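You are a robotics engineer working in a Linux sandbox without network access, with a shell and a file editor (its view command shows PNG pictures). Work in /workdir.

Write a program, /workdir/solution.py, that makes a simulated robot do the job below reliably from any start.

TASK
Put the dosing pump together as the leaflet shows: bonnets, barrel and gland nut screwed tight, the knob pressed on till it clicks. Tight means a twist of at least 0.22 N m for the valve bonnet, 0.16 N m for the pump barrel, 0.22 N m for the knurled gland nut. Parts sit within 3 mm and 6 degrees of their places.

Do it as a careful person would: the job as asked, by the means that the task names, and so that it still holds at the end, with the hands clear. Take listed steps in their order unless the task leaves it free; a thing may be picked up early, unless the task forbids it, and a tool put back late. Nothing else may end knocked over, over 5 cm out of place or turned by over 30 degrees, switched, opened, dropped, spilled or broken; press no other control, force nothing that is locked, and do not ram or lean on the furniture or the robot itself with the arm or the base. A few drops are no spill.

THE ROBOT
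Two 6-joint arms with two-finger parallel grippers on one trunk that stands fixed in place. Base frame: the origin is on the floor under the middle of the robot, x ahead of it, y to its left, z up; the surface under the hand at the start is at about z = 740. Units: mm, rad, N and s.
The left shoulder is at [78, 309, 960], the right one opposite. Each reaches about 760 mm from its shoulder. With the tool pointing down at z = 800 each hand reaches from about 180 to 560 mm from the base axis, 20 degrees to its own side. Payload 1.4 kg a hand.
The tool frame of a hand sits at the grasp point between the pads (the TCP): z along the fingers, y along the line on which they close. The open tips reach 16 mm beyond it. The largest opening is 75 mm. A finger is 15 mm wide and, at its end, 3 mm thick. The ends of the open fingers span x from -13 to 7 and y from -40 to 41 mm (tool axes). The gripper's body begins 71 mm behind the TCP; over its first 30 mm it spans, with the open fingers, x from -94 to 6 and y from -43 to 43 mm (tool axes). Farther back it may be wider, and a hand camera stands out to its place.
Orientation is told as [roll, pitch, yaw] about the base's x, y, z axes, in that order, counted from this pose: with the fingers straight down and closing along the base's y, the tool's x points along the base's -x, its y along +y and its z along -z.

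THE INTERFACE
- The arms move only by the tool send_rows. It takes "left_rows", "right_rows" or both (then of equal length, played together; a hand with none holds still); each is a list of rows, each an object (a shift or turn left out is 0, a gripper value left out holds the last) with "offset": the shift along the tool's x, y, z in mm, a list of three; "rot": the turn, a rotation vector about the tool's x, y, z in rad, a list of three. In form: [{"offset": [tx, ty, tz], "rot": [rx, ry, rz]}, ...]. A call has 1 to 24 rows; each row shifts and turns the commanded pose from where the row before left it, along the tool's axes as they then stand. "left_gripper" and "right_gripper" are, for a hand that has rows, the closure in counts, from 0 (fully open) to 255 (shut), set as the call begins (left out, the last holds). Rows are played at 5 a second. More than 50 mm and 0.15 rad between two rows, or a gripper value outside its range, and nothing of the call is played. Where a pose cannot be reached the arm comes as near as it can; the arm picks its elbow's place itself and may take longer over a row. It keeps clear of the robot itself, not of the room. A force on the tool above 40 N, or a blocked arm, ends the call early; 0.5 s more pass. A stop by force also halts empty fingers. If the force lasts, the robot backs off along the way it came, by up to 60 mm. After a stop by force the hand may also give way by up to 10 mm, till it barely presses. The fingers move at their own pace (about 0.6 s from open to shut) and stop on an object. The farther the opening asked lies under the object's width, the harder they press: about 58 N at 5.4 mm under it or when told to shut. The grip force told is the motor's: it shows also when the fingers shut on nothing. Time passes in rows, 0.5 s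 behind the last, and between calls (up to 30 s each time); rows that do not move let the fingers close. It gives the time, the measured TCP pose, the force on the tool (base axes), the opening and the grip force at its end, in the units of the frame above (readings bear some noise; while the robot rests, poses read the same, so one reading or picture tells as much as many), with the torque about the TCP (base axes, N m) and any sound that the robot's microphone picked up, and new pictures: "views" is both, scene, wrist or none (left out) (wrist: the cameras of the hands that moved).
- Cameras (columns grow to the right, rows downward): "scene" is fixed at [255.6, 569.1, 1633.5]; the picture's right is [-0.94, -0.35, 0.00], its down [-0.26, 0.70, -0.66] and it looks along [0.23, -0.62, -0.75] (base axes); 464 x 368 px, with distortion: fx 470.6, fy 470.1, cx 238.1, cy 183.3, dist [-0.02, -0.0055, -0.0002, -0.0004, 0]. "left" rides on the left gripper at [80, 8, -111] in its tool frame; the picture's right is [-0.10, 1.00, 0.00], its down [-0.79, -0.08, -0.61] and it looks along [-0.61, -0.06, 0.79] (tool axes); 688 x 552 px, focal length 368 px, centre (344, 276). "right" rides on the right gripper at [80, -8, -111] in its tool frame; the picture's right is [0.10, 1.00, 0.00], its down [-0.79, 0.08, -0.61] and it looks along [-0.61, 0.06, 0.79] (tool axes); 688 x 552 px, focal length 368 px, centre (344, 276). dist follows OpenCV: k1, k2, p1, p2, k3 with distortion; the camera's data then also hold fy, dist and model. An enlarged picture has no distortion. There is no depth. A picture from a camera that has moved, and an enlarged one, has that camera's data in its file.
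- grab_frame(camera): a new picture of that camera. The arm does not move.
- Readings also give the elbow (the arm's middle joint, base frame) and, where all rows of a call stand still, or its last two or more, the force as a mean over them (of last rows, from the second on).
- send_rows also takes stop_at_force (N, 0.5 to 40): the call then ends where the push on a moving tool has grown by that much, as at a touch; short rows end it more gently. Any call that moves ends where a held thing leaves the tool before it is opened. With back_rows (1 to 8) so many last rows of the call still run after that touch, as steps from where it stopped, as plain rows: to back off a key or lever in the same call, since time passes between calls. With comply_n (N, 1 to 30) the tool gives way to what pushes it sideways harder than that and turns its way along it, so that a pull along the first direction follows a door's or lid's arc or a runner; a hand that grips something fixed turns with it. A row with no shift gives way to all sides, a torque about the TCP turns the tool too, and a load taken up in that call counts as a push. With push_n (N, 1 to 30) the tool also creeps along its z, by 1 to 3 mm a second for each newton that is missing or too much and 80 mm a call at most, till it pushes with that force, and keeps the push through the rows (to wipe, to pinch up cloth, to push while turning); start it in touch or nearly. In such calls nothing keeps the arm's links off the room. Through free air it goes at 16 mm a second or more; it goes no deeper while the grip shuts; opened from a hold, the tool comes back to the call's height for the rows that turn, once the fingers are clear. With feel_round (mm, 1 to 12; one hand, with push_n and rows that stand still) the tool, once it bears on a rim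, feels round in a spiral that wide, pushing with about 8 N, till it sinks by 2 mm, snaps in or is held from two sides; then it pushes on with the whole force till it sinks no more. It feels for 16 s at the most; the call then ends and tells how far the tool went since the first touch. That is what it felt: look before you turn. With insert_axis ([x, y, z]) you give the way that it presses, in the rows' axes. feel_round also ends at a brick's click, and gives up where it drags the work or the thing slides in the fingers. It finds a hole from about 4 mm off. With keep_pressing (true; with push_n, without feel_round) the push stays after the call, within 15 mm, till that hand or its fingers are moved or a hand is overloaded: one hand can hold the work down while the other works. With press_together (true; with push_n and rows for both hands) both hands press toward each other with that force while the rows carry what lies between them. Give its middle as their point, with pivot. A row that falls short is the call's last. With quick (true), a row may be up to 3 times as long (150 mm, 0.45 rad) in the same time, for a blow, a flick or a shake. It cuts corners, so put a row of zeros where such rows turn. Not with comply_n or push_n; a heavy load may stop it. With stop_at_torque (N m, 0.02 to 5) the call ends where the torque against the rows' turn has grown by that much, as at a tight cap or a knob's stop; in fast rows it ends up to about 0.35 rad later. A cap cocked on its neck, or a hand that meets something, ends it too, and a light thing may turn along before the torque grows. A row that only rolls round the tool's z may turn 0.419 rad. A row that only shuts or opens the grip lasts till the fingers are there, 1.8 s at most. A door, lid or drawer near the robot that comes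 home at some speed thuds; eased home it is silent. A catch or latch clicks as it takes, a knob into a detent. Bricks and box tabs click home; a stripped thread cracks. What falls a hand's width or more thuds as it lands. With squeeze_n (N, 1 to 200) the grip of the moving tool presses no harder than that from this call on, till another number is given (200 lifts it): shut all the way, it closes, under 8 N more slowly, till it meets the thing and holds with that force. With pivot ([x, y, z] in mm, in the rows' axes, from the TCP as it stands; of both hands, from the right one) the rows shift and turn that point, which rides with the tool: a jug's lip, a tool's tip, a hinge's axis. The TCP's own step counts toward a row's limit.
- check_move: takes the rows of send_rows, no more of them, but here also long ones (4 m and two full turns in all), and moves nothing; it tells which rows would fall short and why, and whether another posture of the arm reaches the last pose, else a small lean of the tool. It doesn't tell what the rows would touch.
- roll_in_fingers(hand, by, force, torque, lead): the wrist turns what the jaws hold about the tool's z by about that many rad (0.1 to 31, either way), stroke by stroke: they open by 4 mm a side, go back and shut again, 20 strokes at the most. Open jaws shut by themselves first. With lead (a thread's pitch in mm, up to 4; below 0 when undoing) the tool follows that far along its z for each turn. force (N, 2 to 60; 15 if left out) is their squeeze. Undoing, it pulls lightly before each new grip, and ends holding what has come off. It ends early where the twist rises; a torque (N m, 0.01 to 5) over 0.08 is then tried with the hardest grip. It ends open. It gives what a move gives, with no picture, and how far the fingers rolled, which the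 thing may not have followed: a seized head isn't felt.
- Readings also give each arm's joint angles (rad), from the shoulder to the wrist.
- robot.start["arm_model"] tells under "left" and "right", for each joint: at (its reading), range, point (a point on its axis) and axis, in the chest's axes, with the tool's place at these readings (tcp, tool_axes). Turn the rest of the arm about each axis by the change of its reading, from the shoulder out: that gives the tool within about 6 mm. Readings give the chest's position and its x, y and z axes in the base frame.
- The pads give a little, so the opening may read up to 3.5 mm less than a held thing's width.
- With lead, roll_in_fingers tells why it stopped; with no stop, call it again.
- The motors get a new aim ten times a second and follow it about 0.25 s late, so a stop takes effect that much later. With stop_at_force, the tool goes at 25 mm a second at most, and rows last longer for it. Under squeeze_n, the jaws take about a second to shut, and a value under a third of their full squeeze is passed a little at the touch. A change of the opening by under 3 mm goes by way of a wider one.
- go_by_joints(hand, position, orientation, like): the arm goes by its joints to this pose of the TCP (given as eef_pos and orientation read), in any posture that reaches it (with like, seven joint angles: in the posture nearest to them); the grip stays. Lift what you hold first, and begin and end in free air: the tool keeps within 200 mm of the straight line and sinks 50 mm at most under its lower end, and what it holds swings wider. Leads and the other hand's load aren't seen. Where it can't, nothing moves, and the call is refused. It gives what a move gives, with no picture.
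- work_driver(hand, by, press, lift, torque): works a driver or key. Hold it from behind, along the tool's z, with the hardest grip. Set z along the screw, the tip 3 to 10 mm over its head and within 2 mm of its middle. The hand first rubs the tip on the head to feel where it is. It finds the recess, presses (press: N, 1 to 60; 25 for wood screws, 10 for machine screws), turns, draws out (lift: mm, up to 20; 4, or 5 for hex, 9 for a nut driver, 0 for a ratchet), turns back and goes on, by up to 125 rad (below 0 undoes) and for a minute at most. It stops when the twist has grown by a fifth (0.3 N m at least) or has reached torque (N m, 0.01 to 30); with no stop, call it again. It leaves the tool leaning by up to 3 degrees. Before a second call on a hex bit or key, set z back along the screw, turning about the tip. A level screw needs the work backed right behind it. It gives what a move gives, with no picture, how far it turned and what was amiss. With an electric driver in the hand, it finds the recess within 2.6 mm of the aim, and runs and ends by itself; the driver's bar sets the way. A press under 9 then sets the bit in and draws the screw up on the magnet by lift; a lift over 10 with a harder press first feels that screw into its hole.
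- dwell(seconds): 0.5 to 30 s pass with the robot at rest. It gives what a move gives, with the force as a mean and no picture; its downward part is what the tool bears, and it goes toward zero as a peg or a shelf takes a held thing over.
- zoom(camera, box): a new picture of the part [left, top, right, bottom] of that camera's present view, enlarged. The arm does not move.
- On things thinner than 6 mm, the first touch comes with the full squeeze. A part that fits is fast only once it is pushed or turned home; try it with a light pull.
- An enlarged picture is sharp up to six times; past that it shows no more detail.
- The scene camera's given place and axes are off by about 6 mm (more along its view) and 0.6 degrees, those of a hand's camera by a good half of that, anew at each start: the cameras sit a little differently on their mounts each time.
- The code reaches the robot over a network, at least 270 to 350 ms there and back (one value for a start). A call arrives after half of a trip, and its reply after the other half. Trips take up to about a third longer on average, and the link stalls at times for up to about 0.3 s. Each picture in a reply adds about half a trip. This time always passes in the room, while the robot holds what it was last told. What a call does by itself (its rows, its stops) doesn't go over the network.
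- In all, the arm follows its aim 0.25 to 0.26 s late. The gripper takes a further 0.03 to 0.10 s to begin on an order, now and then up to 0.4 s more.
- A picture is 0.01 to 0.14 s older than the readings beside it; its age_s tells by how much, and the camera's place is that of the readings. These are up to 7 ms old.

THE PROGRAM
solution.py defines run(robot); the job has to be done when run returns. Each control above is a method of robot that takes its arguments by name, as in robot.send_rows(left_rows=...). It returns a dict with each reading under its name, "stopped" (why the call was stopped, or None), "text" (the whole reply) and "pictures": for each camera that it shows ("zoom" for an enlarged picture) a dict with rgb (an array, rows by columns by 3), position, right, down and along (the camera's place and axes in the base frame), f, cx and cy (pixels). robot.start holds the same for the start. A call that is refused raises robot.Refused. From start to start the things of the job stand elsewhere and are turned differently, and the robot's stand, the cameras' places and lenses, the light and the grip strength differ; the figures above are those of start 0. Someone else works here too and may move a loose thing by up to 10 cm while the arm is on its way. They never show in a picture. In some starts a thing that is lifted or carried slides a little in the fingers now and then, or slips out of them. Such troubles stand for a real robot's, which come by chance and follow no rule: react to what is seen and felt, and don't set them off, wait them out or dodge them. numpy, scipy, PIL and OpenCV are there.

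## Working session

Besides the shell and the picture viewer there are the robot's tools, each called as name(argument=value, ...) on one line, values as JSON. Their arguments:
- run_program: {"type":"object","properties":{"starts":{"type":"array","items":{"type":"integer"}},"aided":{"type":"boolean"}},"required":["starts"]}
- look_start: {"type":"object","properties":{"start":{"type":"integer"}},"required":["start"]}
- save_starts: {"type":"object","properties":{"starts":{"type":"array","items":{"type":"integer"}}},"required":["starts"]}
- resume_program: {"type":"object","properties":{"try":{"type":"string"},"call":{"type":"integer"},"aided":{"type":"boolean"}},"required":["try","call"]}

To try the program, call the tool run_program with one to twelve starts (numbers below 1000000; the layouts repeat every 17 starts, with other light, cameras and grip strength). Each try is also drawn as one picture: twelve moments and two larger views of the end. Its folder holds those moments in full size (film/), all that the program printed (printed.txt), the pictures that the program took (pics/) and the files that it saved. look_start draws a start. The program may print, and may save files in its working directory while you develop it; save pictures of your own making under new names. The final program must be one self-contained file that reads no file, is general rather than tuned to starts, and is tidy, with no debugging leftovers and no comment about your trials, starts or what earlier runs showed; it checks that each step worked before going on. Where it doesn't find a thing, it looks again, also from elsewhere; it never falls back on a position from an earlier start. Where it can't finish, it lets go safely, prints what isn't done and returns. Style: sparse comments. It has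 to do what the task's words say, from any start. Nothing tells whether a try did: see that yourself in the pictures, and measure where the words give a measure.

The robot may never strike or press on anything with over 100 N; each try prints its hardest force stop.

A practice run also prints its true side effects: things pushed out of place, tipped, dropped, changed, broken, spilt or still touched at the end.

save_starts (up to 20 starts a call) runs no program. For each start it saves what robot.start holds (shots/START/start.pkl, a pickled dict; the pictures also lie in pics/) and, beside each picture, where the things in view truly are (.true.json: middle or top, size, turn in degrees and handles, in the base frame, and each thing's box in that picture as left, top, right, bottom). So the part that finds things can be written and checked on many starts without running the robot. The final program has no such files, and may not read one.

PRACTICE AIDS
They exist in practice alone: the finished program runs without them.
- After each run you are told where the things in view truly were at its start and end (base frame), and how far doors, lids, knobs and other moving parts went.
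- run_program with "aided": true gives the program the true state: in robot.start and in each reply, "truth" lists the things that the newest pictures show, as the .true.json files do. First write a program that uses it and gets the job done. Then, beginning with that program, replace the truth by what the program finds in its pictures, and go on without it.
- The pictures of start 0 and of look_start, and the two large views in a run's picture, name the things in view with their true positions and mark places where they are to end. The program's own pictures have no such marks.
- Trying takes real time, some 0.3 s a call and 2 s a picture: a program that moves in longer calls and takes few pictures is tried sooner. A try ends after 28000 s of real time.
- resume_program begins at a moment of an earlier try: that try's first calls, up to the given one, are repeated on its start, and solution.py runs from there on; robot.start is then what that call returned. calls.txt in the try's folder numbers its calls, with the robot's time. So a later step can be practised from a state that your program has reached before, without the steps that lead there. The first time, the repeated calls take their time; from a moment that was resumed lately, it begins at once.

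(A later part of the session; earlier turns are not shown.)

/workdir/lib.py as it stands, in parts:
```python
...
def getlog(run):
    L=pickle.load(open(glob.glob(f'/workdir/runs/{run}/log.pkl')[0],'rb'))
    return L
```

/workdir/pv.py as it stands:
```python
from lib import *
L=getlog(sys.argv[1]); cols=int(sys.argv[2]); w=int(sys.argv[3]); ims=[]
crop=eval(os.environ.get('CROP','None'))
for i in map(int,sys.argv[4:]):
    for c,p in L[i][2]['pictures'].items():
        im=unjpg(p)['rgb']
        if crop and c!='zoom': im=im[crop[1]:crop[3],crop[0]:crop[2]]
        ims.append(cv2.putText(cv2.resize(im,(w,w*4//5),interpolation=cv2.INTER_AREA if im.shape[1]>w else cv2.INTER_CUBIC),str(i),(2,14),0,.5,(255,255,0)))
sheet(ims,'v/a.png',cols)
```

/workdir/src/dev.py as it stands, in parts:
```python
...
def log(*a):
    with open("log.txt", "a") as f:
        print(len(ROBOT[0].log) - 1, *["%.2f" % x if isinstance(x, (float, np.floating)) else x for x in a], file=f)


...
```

run_program(starts=[0,2,4,7,11,12], aided=true)

```text
start 0: the program ran to its end; ended at 368 s after 92 calls; force stops 0; side effects: pump seat0 is still touched; picture: runs/018_start0/film.png
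truly, at the start (base frame, mm): valve seat middle [382.0, 29.0, 748.0], turned -52.0 degrees; valve spring middle [321.0, 52.0, 748.0], turned 102.0 degrees; valve seat middle [611.0, -128.0, 748.0], turned 37.0 degrees; poppet middle [384.0, 81.0, 755.0], turned 91.0 degrees; valve spring middle [585.0, 90.0, 748.0], turned 163.0 degrees; seal ring middle [583.0, -260.0, 744.0], turned -148.0 degrees; piston middle [366.0, -261.0, 792.0], turned 98.0 degrees; guide bush middle [573.0, -7.0, 748.0], turned 117.0 degrees; valve bonnet middle [342.0, 158.0, 775.0], turned 86.0 degrees; valve bonnet middle [658.0, 173.0, 775.0], turned 162.0 degrees; pump barrel middle [537.0, -167.0, 780.0], turned -19.0 degrees; knurled gland nut middle [416.0, -181.0, 752.0], turned -114.0 degrees; rod knob middle [389.0, -57.0, 751.0], turned 104.0 degrees
truly, at the end (base frame, mm): valve seat middle [482.0, 79.0, 835.0], turned -41.0 degrees; poppet middle [442.0, 279.0, 758.0], turned -109.0 degrees; valve spring middle [321.0, 52.0, 748.0], turned 102.0 degrees; valve seat middle [611.0, -128.0, 748.0], turned 37.0 degrees; poppet middle [384.0, 81.0, 755.0], turned 91.0 degrees; valve spring middle [585.0, 90.0, 748.0], turned 163.0 degrees; piston middle [366.0, -261.0, 792.0], turned 98.0 degrees; guide bush middle [573.0, -7.0, 748.0], turned 117.0 degrees; valve bonnet middle [342.0, 158.0, 775.0], turned 86.0 degrees; valve bonnet middle [658.0, 173.0, 775.0], turned 162.0 degrees; pump barrel middle [537.0, -167.0, 780.0], turned -19.0 degrees; knurled gland nut middle [416.0, -181.0, 752.0], turned -114.0 degrees; rod knob middle [389.0, -57.0, 751.0], turned 104.0 degrees; leaflet middle [829.0, 77.0, 873.0], turned -89.0 degrees
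in insert
    raise Trouble(f"the {kind} doesn't go in")
<run_path>.Trouble: the seat doesn't go in

start 2: the program ran to its end; ended at 935 s after 225 calls; force stops 0; side effects: pump bonnet0 is still touched; picture: runs/018_start2/film.png
truly, at the start (base frame, mm): valve seat middle [455.0, 15.0, 748.0], turned -21.0 degrees; poppet middle [454.0, 313.0, 755.0], turned -67.0 degrees; valve spring middle [443.0, 357.0, 748.0], turned 119.0 degrees; valve seat middle [384.0, 88.0, 748.0], turned 180.0 degrees; poppet middle [623.0, 455.0, 755.0], turned -175.0 degrees; valve spring middle [411.0, 162.0, 748.0], turned -177.0 degrees; seal ring middle [418.0, -133.0, 744.0], turned 26.0 degrees; piston middle [664.0, -152.0, 792.0], turned 156.0 degrees; guide bush middle [372.0, -7.0, 748.0], turned 168.0 degrees; valve bonnet middle [444.0, 217.0, 775.0], turned 164.0 degrees; valve bonnet middle [680.0, 16.0, 775.0], turned -88.0 degrees; pump barrel middle [601.0, -273.0, 780.0], turned 118.0 degrees; knurled gland nut middle [593.0, -157.0, 752.0], turned 26.0 degrees; rod knob middle [439.0, -61.0, 751.0], turned 4.0 degrees
truly, at the end (base frame, mm): valve seat middle [535.0, -29.0, 796.0], turned -20.0 degrees; poppet middle [534.0, -28.0, 806.0], turned -102.0 degrees; valve spring middle [560.0, 113.0, 788.0], turned 58.0 degrees; valve seat middle [444.0, 61.0, 748.0], turned 107.0 degrees; poppet middle [372.0, 27.0, 755.0], turned 39.0 degrees; valve spring middle [534.0, -28.0, 822.0], turned -180.0 degrees; seal ring middle [418.0, -133.0, 744.0], turned 26.0 degrees; piston middle [664.0, -152.0, 792.0], turned 156.0 degrees; guide bush middle [372.0, -7.0, 748.0], turned 168.0 degrees; valve bonnet middle [521.0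, 120.0, 877.0], turned 152.0 degrees; valve bonnet middle [535.0, -28.0, 818.0], turned -120.0 degrees; pump barrel middle [601.0, -273.0, 780.0], turned 118.0 degrees; knurled gland nut middle [593.0, -157.0, 752.0], turned 26.0 degrees; rod knob middle [439.0, -61.0, 751.0], turned 4.0 degrees; leaflet middle [879.0, 41.0, 873.0], turned -85.0 degrees
load.shape.kind}'s place can't be reached")
<run_path>.Trouble: the bonnet's place can't be reached

start 4: the program ran to its end; ended at 172 s after 37 calls; force stops 0; side effects: none; picture: runs/018_start4/film.png
truly, at the start (base frame, mm): valve seat middle [587.0, 241.0, 748.0], turned -125.0 degrees; poppet middle [399.0, 437.0, 755.0], turned -154.0 degrees; valve spring middle [424.0, 592.0, 748.0], turned 82.0 degrees; valve seat middle [358.0, 181.0, 748.0], turned 55.0 degrees; poppet middle [620.0, 576.0, 755.0], turned -49.0 degrees; valve spring middle [398.0, 553.0, 748.0], turned 41.0 degrees; seal ring middle [603.0, 48.0, 744.0], turned -168.0 degrees; piston middle [679.0, -21.0, 792.0], turned -167.0 degrees; guide bush middle [438.0, -55.0, 748.0], turned 163.0 degrees; valve bonnet middle [616.0, 367.0, 775.0], turned 90.0 degrees; valve bonnet middle [306.0, 114.0, 775.0], turned 171.0 degrees; pump barrel middle [516.0, 57.0, 780.0], turned 56.0 degrees; knurled gland nut middle [623.0, -118.0, 752.0], turned 122.0 degrees; rod knob middle [324.0, 347.0, 751.0], turned -46.0 degrees
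truly, at the end (base frame, mm): valve seat middle [587.0, 241.0, 748.0], turned -125.0 degrees; poppet middle [399.0, 437.0, 755.0], turned -154.0 degrees; valve spring middle [424.0, 592.0, 748.0], turned 82.0 degrees; valve seat middle [358.0, 181.0, 748.0], turned 55.0 degrees; poppet middle [620.0, 576.0, 755.0], turned -49.0 degrees; valve spring middle [398.0, 553.0, 748.0], turned 41.0 degrees; seal ring middle [603.0, 48.0, 744.0], turned -168.0 degrees; piston middle [679.0, -21.0, 792.0], turned -167.0 degrees; guide bush middle [438.0, -55.0, 748.0], turned 163.0 degrees; valve bonnet middle [616.0, 367.0, 775.0], turned 90.0 degrees; valve bonnet middle [306.0, 114.0, 775.0], turned 171.0 degrees; pump barrel middle [516.0, 57.0, 780.0], turned 56.0 degrees; knurled gland nut middle [623.0, -118.0, 752.0], turned 122.0 degrees; rod knob middle [324.0, 347.0, 751.0], turned -46.0 degrees
oint
    raise Trouble("a place can't be looked at")
<run_path>.Trouble: a place can't be looked at

start 7: the program ran to its end; ended at 62 s after 18 calls; force stops 0; side effects: none; picture: runs/018_start7/film.png
truly, at the start (base frame, mm): valve seat middle [673.0, 303.0, 748.0], turned -1.0 degrees; poppet middle [369.0, 159.0, 755.0], turned 132.0 degrees; valve spring middle [311.0, 177.0, 748.0], turned -74.0 degrees; valve seat middle [360.0, 390.0, 748.0], turned -100.0 degrees; poppet middle [336.0, 234.0, 755.0], turned 41.0 degrees; valve spring middle [442.0, 101.0, 756.0], turned 104.0 degrees; seal ring middle [424.0, -260.0, 744.0], turned -2.0 degrees; piston middle [576.0, -212.0, 792.0], turned -90.0 degrees; guide bush middle [549.0, -281.0, 748.0], turned 60.0 degrees; valve bonnet middle [348.0, 458.0, 775.0], turned -20.0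 degrees; valve bonnet middle [614.0, 214.0, 775.0], turned -177.0 degrees; pump barrel middle [569.0, -106.0, 780.0], turned 108.0 degrees; knurled gland nut middle [352.0, -67.0, 752.0], turned 132.0 degrees; rod knob middle [614.0, -14.0, 751.0], turned -144.0 degrees
truly, at the end (base frame, mm): valve seat middle [673.0, 303.0, 748.0], turned -1.0 degrees; poppet middle [369.0, 159.0, 755.0], turned 132.0 degrees; valve spring middle [311.0, 177.0, 748.0], turned -74.0 degrees; valve seat middle [360.0, 390.0, 748.0], turned -100.0 degrees; poppet middle [336.0, 234.0, 755.0], turned 41.0 degrees; valve spring middle [442.0, 101.0, 756.0], turned 104.0 degrees; seal ring middle [424.0, -260.0, 744.0], turned -2.0 degrees; piston middle [576.0, -212.0, 792.0], turned -90.0 degrees; guide bush middle [549.0, -281.0, 748.0], turned 60.0 degrees; valve bonnet middle [348.0, 458.0, 775.0], turned -20.0 degrees; valve bonnet middle [614.0, 214.0, 775.0], turned -177.0 degrees; pump barrel middle [569.0, -106.0, 780.0], turned 108.0 degrees; knurled gland nut middle [352.0, -67.0, 752.0], turned 132.0 degrees; rod knob middle [614.0, -14.0, 751.0], turned -144.0 degrees
oint
    raise Trouble("a place can't be looked at")
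<run_path>.Trouble: a place can't be looked at

start 11: the program ran to its end; ended at 1219 s after 259 calls; force stops 0; side effects: pump ring is still touched; picture: runs/018_start11/film.png
truly, at the start (base frame, mm): valve seat middle [376.0, 535.0, 748.0], turned 172.0 degrees; poppet middle [258.0, 100.0, 755.0], turned -163.0 degrees; valve spring middle [342.0, 308.0, 748.0], turned 12.0 degrees; valve seat middle [526.0, 261.0, 748.0], turned -59.0 degrees; poppet middle [247.0, 215.0, 755.0], turned -125.0 degrees; valve spring middle [560.0, 467.0, 748.0], turned -163.0 degrees; seal ring middle [496.0, -217.0, 744.0], turned 3.0 degrees; piston middle [537.0, 41.0, 792.0], turned 22.0 degrees; guide bush middle [593.0, 219.0, 748.0], turned -9.0 degrees; valve bonnet middle [612.0, 513.0, 775.0], turned -171.0 degrees; valve bonnet middle [578.0, 366.0, 775.0], turned -49.0 degrees; pump barrel middle [317.0, 119.0, 780.0], turned 78.0 degrees; knurled gland nut middle [475.0, -78.0, 752.0], turned 140.0 degrees; rod knob middle [522.0, 150.0, 751.0], turned -149.0 degrees
truly, at the end (base frame, mm): valve spring middle [434.0, 121.0, 822.0], turned -121.0 degrees; seal ring middle [444.0, 197.0, 851.0], turned 33.0 degrees; piston middle [537.0, 41.0, 792.0], turned 22.0 degrees; guide bush middle [593.0, 219.0, 748.0], turned -9.0 degrees; valve bonnet middle [435.0, 278.0, 818.0], turned 142.0 degrees; valve bonnet middle [435.0, 122.0, 818.0], turned -90.0 degrees; pump barrel middle [317.0, 119.0, 780.0], turned 78.0 degrees; knurled gland nut middle [475.0, -78.0, 752.0], turned 140.0 degrees; rod knob middle [522.0, 150.0, 751.0], turned -149.0 degrees; leaflet middle [783.0, 253.0, 873.0], turned -91.0 degrees
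in insert
    raise Trouble(f"the {kind} doesn't go in")
<run_path>.Trouble: the ring doesn't go in

start 12: the program ran to its end; ended at 311 s after 71 calls; force stops 0; side effects: none; picture: runs/018_start12/film.png
truly, at the start (base frame, mm): valve seat middle [308.0, 111.0, 748.0], turned 119.0 degrees; poppet middle [407.0, 145.0, 755.0], turned -107.0 degrees; valve spring middle [423.0, 108.0, 748.0], turned 152.0 degrees; valve seat middle [571.0, -88.0, 748.0], turned -20.0 degrees; poppet middle [544.0, 65.0, 755.0], turned 120.0 degrees; valve spring middle [360.0, 137.0, 748.0], turned 53.0 degrees; seal ring middle [293.0, -154.0, 744.0], turned 105.0 degrees; piston middle [607.0, -152.0, 792.0], turned 168.0 degrees; guide bush middle [632.0, -15.0, 748.0], turned -2.0 degrees; valve bonnet middle [335.0, 331.0, 775.0], turned 136.0 degrees; valve bonnet middle [743.0, 151.0, 775.0], turned -138.0 degrees; pump barrel middle [561.0, -241.0, 780.0], turned 115.0 degrees; knurled gland nut middle [454.0, -225.0, 752.0], turned -111.0 degrees; rod knob middle [543.0, -158.0, 751.0], turned 101.0 degrees
truly, at the end (base frame, mm): valve seat middle [486.0, 78.0, 796.0], turned 102.0 degrees; poppet middle [407.0, 145.0, 755.0], turned -107.0 degrees; valve spring middle [423.0, 108.0, 748.0], turned 152.0 degrees; valve seat middle [485.0, -78.0, 796.0], turned -15.0 degrees; poppet middle [544.0, 65.0, 755.0], turned 120.0 degrees; valve spring middle [360.0, 137.0, 748.0], turned 53.0 degrees; seal ring middle [293.0, -154.0, 744.0], turned 105.0 degrees; piston middle [607.0, -152.0, 792.0], turned 168.0 degrees; guide bush middle [632.0, -15.0, 748.0], turned -2.0 degrees; valve bonnet middle [335.0, 331.0, 775.0],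 turned 136.0 degrees; valve bonnet middle [743.0, 151.0, 775.0], turned -138.0 degrees; pump barrel middle [561.0, -241.0, 780.0], turned 115.0 degrees; knurled gland nut middle [454.0, -225.0, 752.0], turned -111.0 degrees; rod knob middle [543.0, -158.0, 751.0], turned 101.0 degrees; leaflet middle [808.0, -119.0, 873.0], turned -80.0 degrees
Lost(thing.kind, thing.middle, "isn't where it was")
<run_path>.Lost: the poppet isn't where it was
```

```bash
cd /workdir; for R in runs/018*; do echo == $R; grep -E "TROUBLE|STOP|MOVED|SEARCH|shielded|screwed|press|Error|CPU|left [a-z]* False" $R/log.txt | grep -v "torque grew" | cut -c1-200 | sed 's/  */ /g'; done
```

```text
== runs/018_start0
39 TROUBLE the seat doesn't go in
52 TROUBLE the seat doesn't go in
65 TROUBLE the seat doesn't go in
78 TROUBLE the seat doesn't go in
91 TROUBLE the seat doesn't go in
92 CPU 84.14 600.29
== runs/018_start11
136 screwed 732.37 True True [435.35 281.19 783.21] [([435.0, 278.0, 818.0], 142.0, 0)]
187 screwed 730.97 True True [435.61 125.14 783.28] [([435.0, 122.0, 818.0], -90.0, 0)]
206 TROUBLE the ring doesn't go in
219 TROUBLE the ring doesn't go in
232 TROUBLE the ring doesn't go in
245 TROUBLE the ring doesn't go in
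258 TROUBLE the ring doesn't go in
259 CPU 350.98 1722.77
== runs/018_start12
48 TROUBLE the poppet isn't where it was
50 SEARCH poppet [539.1 68.66 750. ]
53 TROUBLE the poppet isn't where it was
55 SEARCH poppet [538.9 69.02 750. ]
58 TROUBLE the poppet isn't where it was
60 SEARCH poppet [538.93 68.96 750. ]
63 TROUBLE the poppet isn't where it was
65 SEARCH poppet [539.06 68.98 750. ]
68 TROUBLE the poppet isn't where it was
70 SEARCH poppet [539.08 68.92 750. ]
71 CPU 91.84 483.32
== runs/018_start2
78 TROUBLE the poppet doesn't go in
91 TROUBLE the poppet doesn't go in
171 screwed 777.44 True True [535.9 -33. 783.88] [([535.0, -28.0, 818.0], -120.0, 0)]
192 TROUBLE the bonnet doesn't go in
208 TROUBLE the bonnet doesn't go in
224 TROUBLE the bonnet doesn't go in
225 TROUBLE the bonnet's place can't be reached
225 CPU 163.12 1335.38
== runs/018_start4
37 CPU 66.53 296.20
== runs/018_start7
18 CPU 37.46 164.79
```

```bash
cd /workdir; cat > lg.sh <<'E'
#!/bin/bash
awk -v a=$2 -v b=$3 '$1>=a && $1<=b' runs/$1/log.txt | grep -v "${4:-track}" | cut -c1-${W:-190} | sed 's/  */ /g; s/\[ /[/g'
E
chmod +x lg.sh; echo 0; W=700 ./lg.sh 018_start0 0 33; echo 11; ./lg.sh 018_start11 187 200; echo 12;  ./lg.sh 018_start12 46 48 XX; echo 2; ./lg.sh 018_start2 58 72
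```

```text
0
20 spring? [576.11 89.27 752. ] 0.64 [583.82 94.61 745.42] [0.04 -0.02 1. ]
22 spring? [316.86 61.08 752. ] 0.71 [318.36 56.5 746.18] [0.01 -0.04 1. ]
22 [('boss', [482.0, 6.0, 790.0]), ('port', [482.0, 84.0, 788.0]), ('port', [483.0, -73.0, 788.0]), ('bonnet', [655.0, 179.0, 774.0]), ('seat', [379.0, 34.0, 748.0]), ('seat', [609.0, -123.0, 748.0]), ('knob', [387.0, -52.0, 751.0]), ('bush', [570.0, -1.0, 747.0]), ('ring', [581.0, -255.0, 744.0]), ('barrel', [535.0, -162.0, 780.0]), ('nut', [414.0, -176.0, 753.0]), ('poppet', [381.0, 87.0, 755.0]), ('bonnet', [339.0, 164.0, 775.0]), ('poppet', [439.0, 284.0, 756.0]), ('piston', [365.0, -256.0, 793.0]), ('spring', [582.0, 95.0, 748.0]), ('spring', [318.0, 57.0, 748.0])]
22 CHECKPOINT
22 fetch seat 0.18 inf 26
22 take seat [379.07 34.46 748.48] 0.18 left [15. -39.75 0. ]
25 down [-0.18 0.26 -0.31]
26 shut 26.10 58.00
29 load seat 0.69 [-1.19 0.04 -0.49] [-0.15 -1.18 0.05]
29 hover [-2.22 0.62 19.41] -27.11
30 reading [0.41 0.07 1.73]
30 load seat 0.67 [2.05 0.06 -2.77] [-4.11 0.82 1.29]
30 seen [-0.59 0.52 3.09] [-2.6, 1.5, -0.4] [([485.0, 78.0, 798.0], -41.0, 1)]
33 load seat 0.65 [1.48 0.23 -2.22] [-0.67 -0.82 0.25]
33 hover [-2.3 1.63 20.05] -27.11
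11
187 screwed 730.97 True True [435.61 125.14 783.28] [([435.0, 122.0, 818.0], -90.0, 0)]
187 CHECKPOINT
187 fetch ring 2.71 inf 15
187 take ring [495.5 -214.78 744.18] 2.71 left [50. -49.76 0. ]
191 down [0.49 0.4 0.86]
192 shut 36.70 58.90
195 load ring 0.62 [0.3 -1.75 -0.5 ] [-2.36 0.94 3.04]
195 hover [-5.41 2.2 16.51] -14.52
197 reading [6.81 -0.69 6.31]
197 load ring 0.59 [-1.1 -0.36 1.61] [-0.15 1.39 0.26]
197 seen [7.74 -0.1 7.23] [-1.0, 0.7, 2.9] [([448.0, 200.0, 806.0], 30.0, 6)]
200 load ring 0.62 [0.93 -0.62 -1.41] [0.05 0.62 -0.04]
200 hover [-7.02 -3.06 16.35] -14.52
12
48 track piston 0.76 4 [-1.48 0.44 -0.78]
48 track bonnet 0.67 3 [-1.26 -1.28 -1.9 ]
48 track boss 0.44 67 [0.23 -1.63 -5.52]
48 track bush 0.85 4 [-1.26 -0.27 -0.73]
48 track port 0.46 6 [-1.17 1.17 0.17]
48 track poppet 0.00 0 [-2.8 -2.8 0. ]
48 track seat 0.78 5 [-1.19 -1.2 -0.83]
48 TROUBLE the poppet isn't where it was
48 CHECKPOINT
2
58 load poppet 0.78 [-0.24 -0.12 0.62] [0.06 -0.36 -0.05]
58 hover [-0.85 0.53 24.83] -35.03
59 reading [-0.29 0.72 0.09]
59 load poppet 0.63 [-0.68 -0.06 1.01] [0.16 0.14 -0.14]
59 seen [-0.35 -0.01 0.07] [-1.8, 0.9, -0.1] [([536.0, -29.0, 806.0], -103.0, 0)]
61 left poppet True [-0.37 -0.41 -0.1 ] [535.25 -33.95 790.9 ] [([535.0, -29.0, 806.0], -103.0, 0)]
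61 CHECKPOINT
61 fetch poppet 0.23 inf 7
61 take poppet [625.33 449.9 754.86] 0.23 left [40. 14.86 0. ]
64 down [-2.51 0.12 -1.6 ]
65 shut 17.60 50.10
68 load poppet 0.78 [-0.87 -0.07 1.68] [-0.42 -0.34 0.35]
68 hover [-1.18 0.07 24.03] -20.42
69 reading [1.22 -0.05 10.65]
69 load poppet 0.78 [-1.16 -0.01 1.88] [0.03 -0.54 -0.02]
69 seen [2.68 -1.37 12.15] [-6.9, 3.0, 5.5] [([537.0, 127.0, 817.0], 150.0, 1)]
72 load poppet 0.79 [-0.48 -0.1 0.83] [-0.09 0.37 0.07]
72 hover [-0.36 3.18 26.64] -20.43
```

```bash
cd /workdir; echo 4; ./lg.sh 018_start4 0 37; echo 7; ./lg.sh 018_start7 0 37 | tail -12
```

```text
4
20 spring? [746.44 588.39 752. ] 0.12 [758.39 577.59 725.85] [-0.17 0.97 0.16]
23 spring? [500.22 -551.59 752. ] 0.25 [508.38 -561.11 757.59] [0.93 0.22 0.31]
26 spring? [259.02 517.98 752. ] 0.17 [261.41 516.11 766.08] [0.99 -0.09 0.08]
29 spring? [255.31 -371.49 752. ] 0.16 [271.99 -371.46 741.13] [0.95 0.31 0.07]
33 spring? [355.08 -802.51 752. ] 0.15 [353.74 -787.93 750.69] [-0.13 0.99 0.01]
35 spring? [559.26 -402.37 752. ] 0.31 [540.32 -392.95 769.74] [0.11 0.99 -0.07]
37 spring? [515.55 -864.9 752. ] 0.23 [501.96 -858.86 771.56] [0.07 1. -0.01]
37 Traceback (most recent call last):
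37 CPU 66.53 296.20
7
18 Traceback (most recent call last):
18 CPU 37.46 164.79
```

```bash
cd /workdir; export OMP_NUM_THREADS=1; python ov.py 018_start0 320 4 29:load 30:load 30:port 33:load; cp v/a.png v/b.png; CROP="(104,60,584,444)" python pv.py 018_start11 4 320 190 195 197 200; cp v/a.png v/c.png;  python pv.py 018_start12 4 320 48 50 53 ; cp v/a.png v/d.png; CROP="(104,60,584,444)" python pv.py 018_start2 4 320 68 69 72 73; python -c "
import cv2,numpy as np
cv2.imwrite('v/a.png',np.vstack([cv2.imread(f'v/{c}.png') for c in 'bcda']))"
```

```text
(no output)
```

View /workdir/v/a.png

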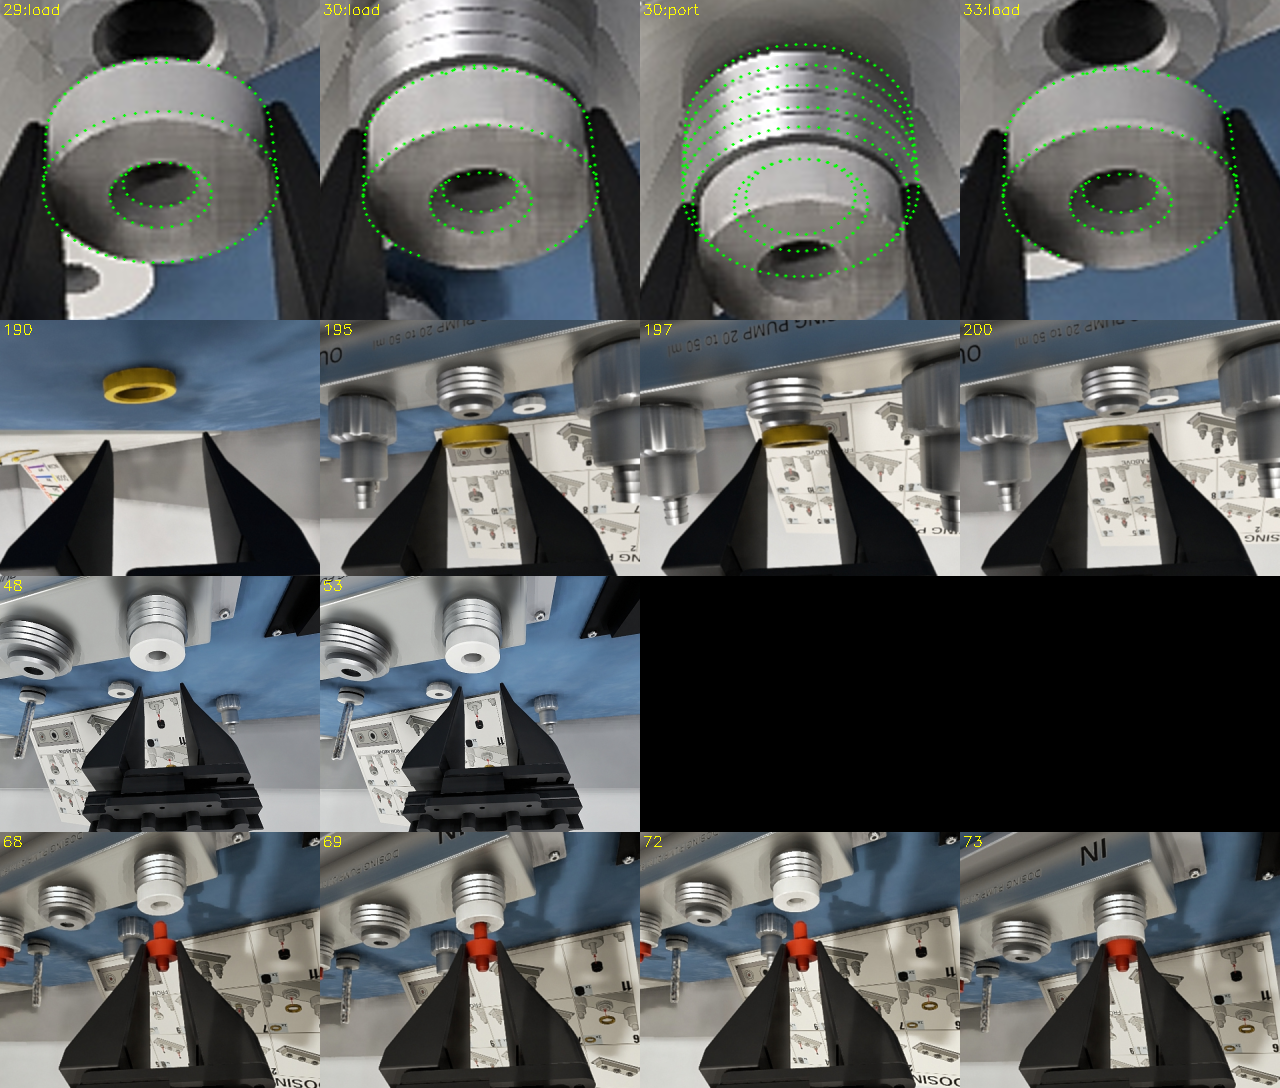

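```bash
cd /workdir; export OMP_NUM_THREADS=1; cat jt.py; ./lg.sh 018_start2 73 110 "track\|load" | grep -v "reading\|CHECK\|shut\|down"
```

```text
from sv import *
def cmds(L):
    rb=Fake(L); sc=Scene(); arms={h:Arm(rb,sc,h) for h in('left','right')}; cmd={}; prev={}
    for i,(n,kw,e) in enumerate(L):
        if n=='go_by_joints': cmd[kw['hand']]=pose(Rotation.from_euler('xyz',kw['orientation']).as_matrix()@DOWN,kw['position'])
        for h,a in arms.items():
            if h+'_rows' in kw:
                Q=[a.chain.ik(cmd[h])[0]]
                for r in kw[h+'_rows']: cmd[h]=cmd[h]@pose(rot(np.array(r.get('rot',[0,0,0.]))),r.get('offset',[0,0,0])); Q.append(a.chain.ik(cmd[h])[0])
                q0=a.q; a.note(e)
                yield i,h,a,np.array(Q),q0,a.q,kw,e
if __name__=='__main__':
    L=getlog(sys.argv[1]); lo,hi=int(sys.argv[2]),int(sys.argv[3])
    for i,h,a,Q,q0,q,kw,e in cmds(L):
        if lo<=i<=hi: print(i,len(Q)-1,'moved',np.degrees(q-q0).round(1),'cmd-q',np.degrees(Q[-1]-q).round(2),e[h+'_ft_force'])
73 seen [1.76 -2.55 6.29] [-2.4, 1.5, 1.3] [([534.0, 128.0, 807.0], 150.0, 0)]
76 hover [-0.61 2.42 25.49] -20.42
77 seen [4.4 -2.22 7.28] [-2.0, 1.3, 1.0] [([534.0, 128.0, 807.0], 150.0, 0)]
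78 TROUBLE the poppet doesn't go in
81 hover [0.02 2.66 25.19] -20.42
82 seen [2.36 -2.72 9.22] [-2.1, 0.6, 1.4] [([534.0, 128.0, 807.0], 150.0, 1)]
85 hover [-0.11 4.49 24.54] -20.42
86 seen [0.61 -1.73 4.74] [-1.3, 1.3, 1.3] [([535.0, 127.0, 807.0], 150.0, 1)]
89 hover [-0.84 4.58 24.78] -20.43
90 seen [2.24 -1.28 11.26] [-6.7, 3.9, 6.2] [([537.0, 126.0, 818.0], 150.0, 1)]
91 TROUBLE the poppet doesn't go in
94 hover [-0.44 3.96 24.56] -20.43
95 seen [1.7 -3.12 2.2 ] [-1.3, 0.7, 0.5] [([535.0, 127.0, 807.0], 150.0, 0)]
97 left poppet True [-0.14 0.09 -0.44] [536.48 122.5 790.56] [([535.0, 127.0, 806.0], 150.0, 0)]
97 fetch spring 0.85 inf 19
97 take spring [412.26 157.93 748.07] 0.85 left [40. -31.95 0. ]
104 hover [0.9 3.48 19.94] -35.07
105 seen [-1.32 0.46 -0.05] [-1.9, 1.8, 1.5] [([533.0, -29.0, 822.0], 180.0, 2)]
107 left spring True [-0.58 -0.11 0.22] [534.65 -34.01 814.22] [([534.0, -29.0, 822.0], -180.0, 0)]
107 fetch spring 0.70 inf 13
107 take spring [445.03 353.27 748.08] 0.70 left [25. 7.89 0. ]
```

```bash
cd /workdir; export OMP_NUM_THREADS=1; cat sv.py; python - <<'E'
import os; os.environ['MODS']='kin'
from lib import *
for r in ('018_start4','018_start7'):
    L=getlog(r); print([(i,list(e[2]['pictures'])) for i,e in enumerate(L[:19]) if e[2]['pictures']])
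E
```

```text
import os; os.environ['MODS']='kin shapes vision coil world scene arm'
from lib import *
NAME={'valve seat':'seat','poppet':'poppet','valve spring':'spring','seal ring':'ring','piston':'piston','guide bush':'bush','valve bonnet':'bonnet','pump barrel':'barrel','knurled gland nut':'nut','rod knob':'knob'}
class Fake:
    def __init__(s,L):
        s.start=L[0][2]
        for p in s.start['pictures'].values(): unjpg(p)
def truths(L):
    T={}
    for n,kw,e in L:
        for t in e.get('truth',[]):
            if t['name'] in NAME: T[tuple(t['centre'])]=NAME[t['name']]
    return T
def replay(run,verbose=False):
    L=getlog(run); rb=Fake(L); sc=Scene(); arms={h:Arm(rb,sc,h) for h in('left','right')}; looks=[]
    for i,(n,kw,e) in enumerate(L):
        for h,a in arms.items():
            if n=='send_rows' and h+'_rows' in kw:
                q0=a.q; a.note(e); a.sense=np.sign(a.q-q0)
                if h in e['pictures']:
                    if a.rig.finger_mount is a.rig.told_mount:
                        rb.zoom=lambda **k:{'pictures':{'zoom':unjpg(L[i+1][2]['pictures']['zoom'])}}
                        a.find_fingers()
                    lk=a.develop(unjpg(e['pictures'][h])); looks+=[lk]*int(not(run.endswith('16') and h=='left' and e['t']>40))
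    sc.make_sense(looks)
    return L,sc,arms,looks
if __name__=='__main__':
  for s in sys.argv[1:]:
    t=time.time(); L,sc,arms,looks=replay(f'010_start{s}'); T=truths(L); print('start',s,'%.0fs'%(time.time()-t),len(sc.things))
    D={th:min([th.middle-np.array(c) for c,k in T.items() if k==th.kind] or [th.middle],key=norm) for th in sc.things}
    m=np.median([d for th,d in D.items() if th.floor==TABLE],0)
    print('; '.join('%s %.0f n%d %.2f'%(th.kind,norm(d-m) if th.floor==TABLE else norm((th.middle-sc.things[0].middle)[:2])*10,sum(t_ is th for lk in looks for t_,sg in lk.sights),th.evidence) for th,d in D.items()),[round(t.middle[2]-t.rest,1) for t in sc.things[:3]])
    sp=np.array([c for c,k in T.items() if k=='spring'])+m
    print(''.join('*' if norm(sp-p,axis=1).min()<16 else '.' for p in sc.glints(looks)), sc.leaflet is not None,(inv(sc.pump)@sc.tray)[:2,3])
[(0, ['scene', 'right', 'left']), (4, ['right']), (5, ['zoom']), (6, ['right']), (7, ['right']), (8, ['right']), (9, ['right']), (10, ['right']), (12, ['left']), (13, ['zoom']), (14, ['left']), (15, ['left']), (16, ['left']), (17, ['left']), (18, ['left'])]
[(0, ['scene', 'right', 'left']), (4, ['right']), (5, ['zoom']), (6, ['right']), (7, ['right']), (8, ['right']), (9, ['right']), (10, ['right']), (12, ['left']), (13, ['zoom']), (14, ['left']), (15, ['left']), (16, ['left']), (17, ['left']), (18, ['left'])]
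```

```bash
cd /workdir; export OMP_NUM_THREADS=1; ./lg.sh 018_start2 72 77 XX; python jt.py 018_start11 193 201;  python jt.py 018_start2 66 73
```

```text
72 load poppet 0.79 [-0.48 -0.1 0.83] [-0.09 0.37 0.07]
72 track piston 0.73 0 [0.72 0.25 -2.22]
72 track barrel 0.69 0 [0.18 -0.38 -0.61]
72 track bonnet 0.71 0 [-0.18 -0.28 0.2 ]
72 track nut 0.61 24 [16.53 3.16 -21.24]
72 track boss 0.71 1 [-0.32 -0.11 -0.34]
72 track port 0.74 3 [-0.76 -0.24 0.61]
72 track port 0.70 2 [-0.23 -0.71 0.64]
72 track poppet 0.74 3 [-2.18 -0.8 2.64]
72 track seat 0.69 3 [-0.41 -0.39 -0.45]
72 track seat 0.67 3 [0.11 -1.07 0.39]
72 hover [-0.36 3.18 26.64] -20.43
73 reading [-1.26 0.73 0.5 ]
73 load poppet 0.63 [-0.75 0.13 0.95] [0.7 -0.66 -0.57]
73 track piston 0.70 0 [-0.6 0.02 -0.09]
73 track barrel 0.38 27 [29.92 -15.56 -9.26]
73 track bonnet 0.35 17 [-16.49 -6.11 14.75]
73 track nut 0.55 33 [3.67 -13.46 22.33]
73 track boss 0.50 27 [-1.51 -7.71 2.19]
73 track port 0.34 26 [7.12 -15.31 -8.86]
73 track port 0.45 20 [-0.93 -13.6 2.6 ]
73 track poppet 0.74 1 [-2.16 -0.07 2.31]
73 track seat 0.66 0 [-0.51 -0.42 -0.35]
73 track seat 0.58 13 [0.44 -9.1 -8.01]
73 seen [1.76 -2.55 6.29] [-2.4, 1.5, 1.3] [([534.0, 128.0, 807.0], 150.0, 0)]
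76 load poppet 0.78 [-0.14 -0.17 0.51] [-0.59 0.46 0.48]
76 track piston 0.73 0 [-0.67 -0.22 0.68]
76 track barrel 0.64 6 [-0.1 1.3 -0.59]
76 track bonnet 0.69 2 [-0.04 -0.11 -0.25]
76 track nut 0.67 17 [12.98 2.22 -16.86]
76 track boss 0.71 1 [-0.37 -0.09 -0.13]
76 track port 0.72 3 [-0.88 -0.2 0.79]
76 track port 0.70 2 [-0.25 -0.63 0.7 ]
76 track poppet 0.74 3 [-2.13 -0.76 2.59]
76 track seat 0.68 2 [-0.69 -0.51 0.09]
76 track seat 0.70 2 [-0.21 -0.27 -1.02]
76 hover [-0.61 2.42 25.49] -20.42
77 reading [-0.58 1.27 0.38]
77 load poppet 0.63 [-0.27 -0.14 0.43] [-0.17 0.68 0.14]
77 track piston 0.72 0 [-1.06 -0.16 1.84]
77 track barrel 0.38 22 [22.9 -1.24 0.26]
77 track bonnet 0.66 10 [0.05 -0.34 0.5 ]
77 track nut 0.60 47 [30.21 -15.31 -10.64]
77 track boss 0.49 8 [0.14 -6.86 -0.17]
77 track port 0.45 9 [-1.7 -14.74 4.49]
77 track port 0.52 9 [-0.73 -11.88 1.36]
77 track poppet 0.74 1 [-1.89 -0.15 2.62]
77 track seat 0.69 1 [-0.58 -0.14 0.4 ]
77 track seat 0.55 17 [-0.22 -6.81 -14.83]
77 seen [4.4 -2.22 7.28] [-2.0, 1.3, 1.0] [([534.0, 128.0, 807.0], 150.0, 0)]
193 7 moved [-0.4 -0.1 -2.8  5.   0.   0. ] cmd-q [-79.93 -49.99  93.01  35.73  47.15 129.29] [-0.5, 0.4, -1.1]
194 19 moved [-35.9 -65.3  92.7 -22.9  -4.1  -2.8] cmd-q [  15.06   52.59  -79.63  114.51  -10.69 -157.51] [0.1, -0.7, 1.8]
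195 15 moved [  0.4   3.5   4.1 -10.5   3.    2.4] cmd-q [  13.73   52.33  -84.25  123.29  -17.48 -158.59] [-0.1, 0.7, 1.6]
196 3 moved [ 0.   0.2  0.2 -0.2  0.1  0. ] cmd-q [  13.66   52.32  -84.45  123.58  -17.68 -158.82] [-0.8, 0.2, 0.7]
197 24 moved [  0.5   5.6   5.5 -19.8   1.4   0. ] cmd-q [  12.16   54.7   -97.56  149.48  -21.19 -163.03] [-1.0, 0.7, 2.9]
198 5 moved [ 0.6 -3.5  0.1  3.2  2.4  1.7] cmd-q [  11.36   54.63  -96.45  151.66  -26.35 -164.15] [0.3, 0.2, -1.2]
199 5 moved [ 2.4 -6.6 -5.7 19.1  4.5  4.1] cmd-q [   7.8    52.13  -82.55  125.89  -30.7  -163.41] [0.2, 0.3, -2.3]
200 19 moved [-0.6  4.4  3.5 -9.5 -2.2 -2.8] cmd-q [   8.64   54.67  -90.18  133.54  -26.47 -163.72] [-0.3, -0.6, 1.2]
201 22 moved [ -1.8   4.8   3.9 -13.4  -4.   -4.4] cmd-q [  11.36   56.36 -100.53  151.08  -22.1  -163.59] [-13.4, 3.2, 15.6]
66 7 moved [ 0.  -2.3 -0.5  3.9  0.1  0. ] cmd-q [ 0.36 -1.69 -1.    0.49  0.55  0.62] [-1.1, 0.3, -2.0]
67 14 moved [ 32.7 -25.6  29.6 -10.6  -7.1  -3.3] cmd-q [ 0.61 -1.61  1.48 -1.77 -0.76 -0.76] [3.2, -0.2, -0.1]
68 15 moved [ 1.3  2.9 -1.   1.   3.5  1.5] cmd-q [ 0.47  1.11 -1.06  0.53  0.62  0.41] [-1.9, 0.4, 0.6]
69 20 moved [ 0.9  2.8 -2.3  1.4  3.2  1.5] cmd-q [ 0.52  2.5  -0.34 -1.26  0.69  0.67] [-6.9, 3.0, 5.5]
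70 6 moved [-0.  -1.4 -0.8  2.9  0.1  0.1] cmd-q [ 0.37 -1.38 -0.97  0.49  0.58  0.52] [-0.6, 0.5, -1.3]
71 6 moved [-2.2 -4.8  5.2 -6.1 -7.2 -2.8] cmd-q [-0.51 -1.62  1.4  -1.87 -1.04 -0.73] [2.1, -0.9, 0.0]
72 15 moved [ 0.6  2.7 -1.2  1.1  3.2  1.2] cmd-q [ 0.52  1.33 -0.9   0.25  0.63  0.64] [-1.6, 1.5, 0.3]
73 22 moved [ 1.5  4.3 -2.2  0.8  4.   1.7] cmd-q [ 0.53  1.72 -0.85 -0.45  0.55  0.58] [-2.4, 1.5, 1.3]
```

```bash
cd /workdir; ls; wc -l src/*.py; cat build.sh; cat ex12.py
```

```text
__pycache__
an1.py
an2.py
an3.py
an4.py
an5.py
an6.py
an7.py
an8.py
build.sh
bundle.py
dt.py
dt2.py
ex1.py
ex10.py
ex11.py
ex12.py
ex2.py
ex3.py
ex4.py
ex5.py
ex6.py
ex7.py
ex8.py
ex9.py
fb.py
fit1.py
fit2.py
fit3.py
fitlib.py
jt.py
kp.py
lay.py
lg.sh
lib.py
mont.py
ov.py
pics
pv.py
rect.py
refit.py
runs
shapes0.py
shapes1.py
shots
solution.py
src
start0
sv.py
t5.py
t6.py
t7.py
t8.py
t_kin.py
t_reach.py
v
z1.py
z2.py
z3.py
z4.py
z5.py
z6.py
z7.py
  167 src/arm.py
   59 src/coil.py
   85 src/dev.py
   41 src/ex0.py
  451 src/job.py
  127 src/kin.py
  148 src/plan.py
  301 src/scene.py
  112 src/shapes.py
  256 src/vision.py
  179 src/world.py
 1926 total
#!/bin/bash
cd /workdir; cat src/{kin,shapes,vision,coil,world,scene,arm,plan,job,dev}.py $1 > solution.py
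if [ -n "$2" ]; then echo "STATE = base64.b64decode('$(base64 -w0 $2)')" >> solution.py; else echo "STATE = None" >> solution.py; fi
python -m py_compile solution.py
def run(robot):
    robot = Logged(robot); t0 = time.time()
    try:
        if STATE:
            c = restore(STATE)
        else:
            c = Assembly(robot); c.survey()
            log([(t.kind, t.middle.round().tolist()) for t in c.scene.things])
            checkpoint(c)
        for kind in PLACES:
            for site in c.sites(kind):
                if all(t.kind != kind for t in c.stack(site)):
                    thing = c.fit(kind, site)
                    if kind in THREADS:
                        c.screw(thing, site)
                    checkpoint(c)
        for arm in c.arms: c.park(arm)
    except Exception:
        log(traceback.format_exc())
        print(traceback.format_exc()[-100:])
    finally:
        log("CPU", time.process_time(), time.time() - t0)
        robot.save()
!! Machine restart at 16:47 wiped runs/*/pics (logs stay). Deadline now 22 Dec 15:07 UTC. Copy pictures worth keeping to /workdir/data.
src/shapes.py (Shape/Coil/SHAPES), src/vision.py (View, candidates, fit_fingers, mask_fingers); lib.py = offline loader (exec's src modules). Finger tip x +-5.8, z 15, 2.9 thick; FINGER sections in vision.py.
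Use q=ik(reading) (more precise than joint readings). Nominal mount [80.3,+-8,-111].
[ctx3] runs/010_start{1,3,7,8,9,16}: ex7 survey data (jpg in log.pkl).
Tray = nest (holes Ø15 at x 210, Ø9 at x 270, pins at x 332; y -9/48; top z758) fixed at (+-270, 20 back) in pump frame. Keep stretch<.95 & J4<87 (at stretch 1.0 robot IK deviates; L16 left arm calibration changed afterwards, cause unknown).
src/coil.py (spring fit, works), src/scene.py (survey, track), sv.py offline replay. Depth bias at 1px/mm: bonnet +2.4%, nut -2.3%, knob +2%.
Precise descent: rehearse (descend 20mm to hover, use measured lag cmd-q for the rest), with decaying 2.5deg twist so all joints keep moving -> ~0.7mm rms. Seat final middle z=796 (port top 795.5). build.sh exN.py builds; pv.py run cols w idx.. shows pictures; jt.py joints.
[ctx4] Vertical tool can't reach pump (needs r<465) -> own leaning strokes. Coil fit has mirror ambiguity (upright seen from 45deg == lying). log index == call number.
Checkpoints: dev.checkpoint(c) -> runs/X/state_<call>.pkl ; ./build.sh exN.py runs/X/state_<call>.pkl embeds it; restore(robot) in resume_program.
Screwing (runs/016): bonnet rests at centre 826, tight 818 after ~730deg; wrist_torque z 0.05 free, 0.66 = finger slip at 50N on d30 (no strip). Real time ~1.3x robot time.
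```

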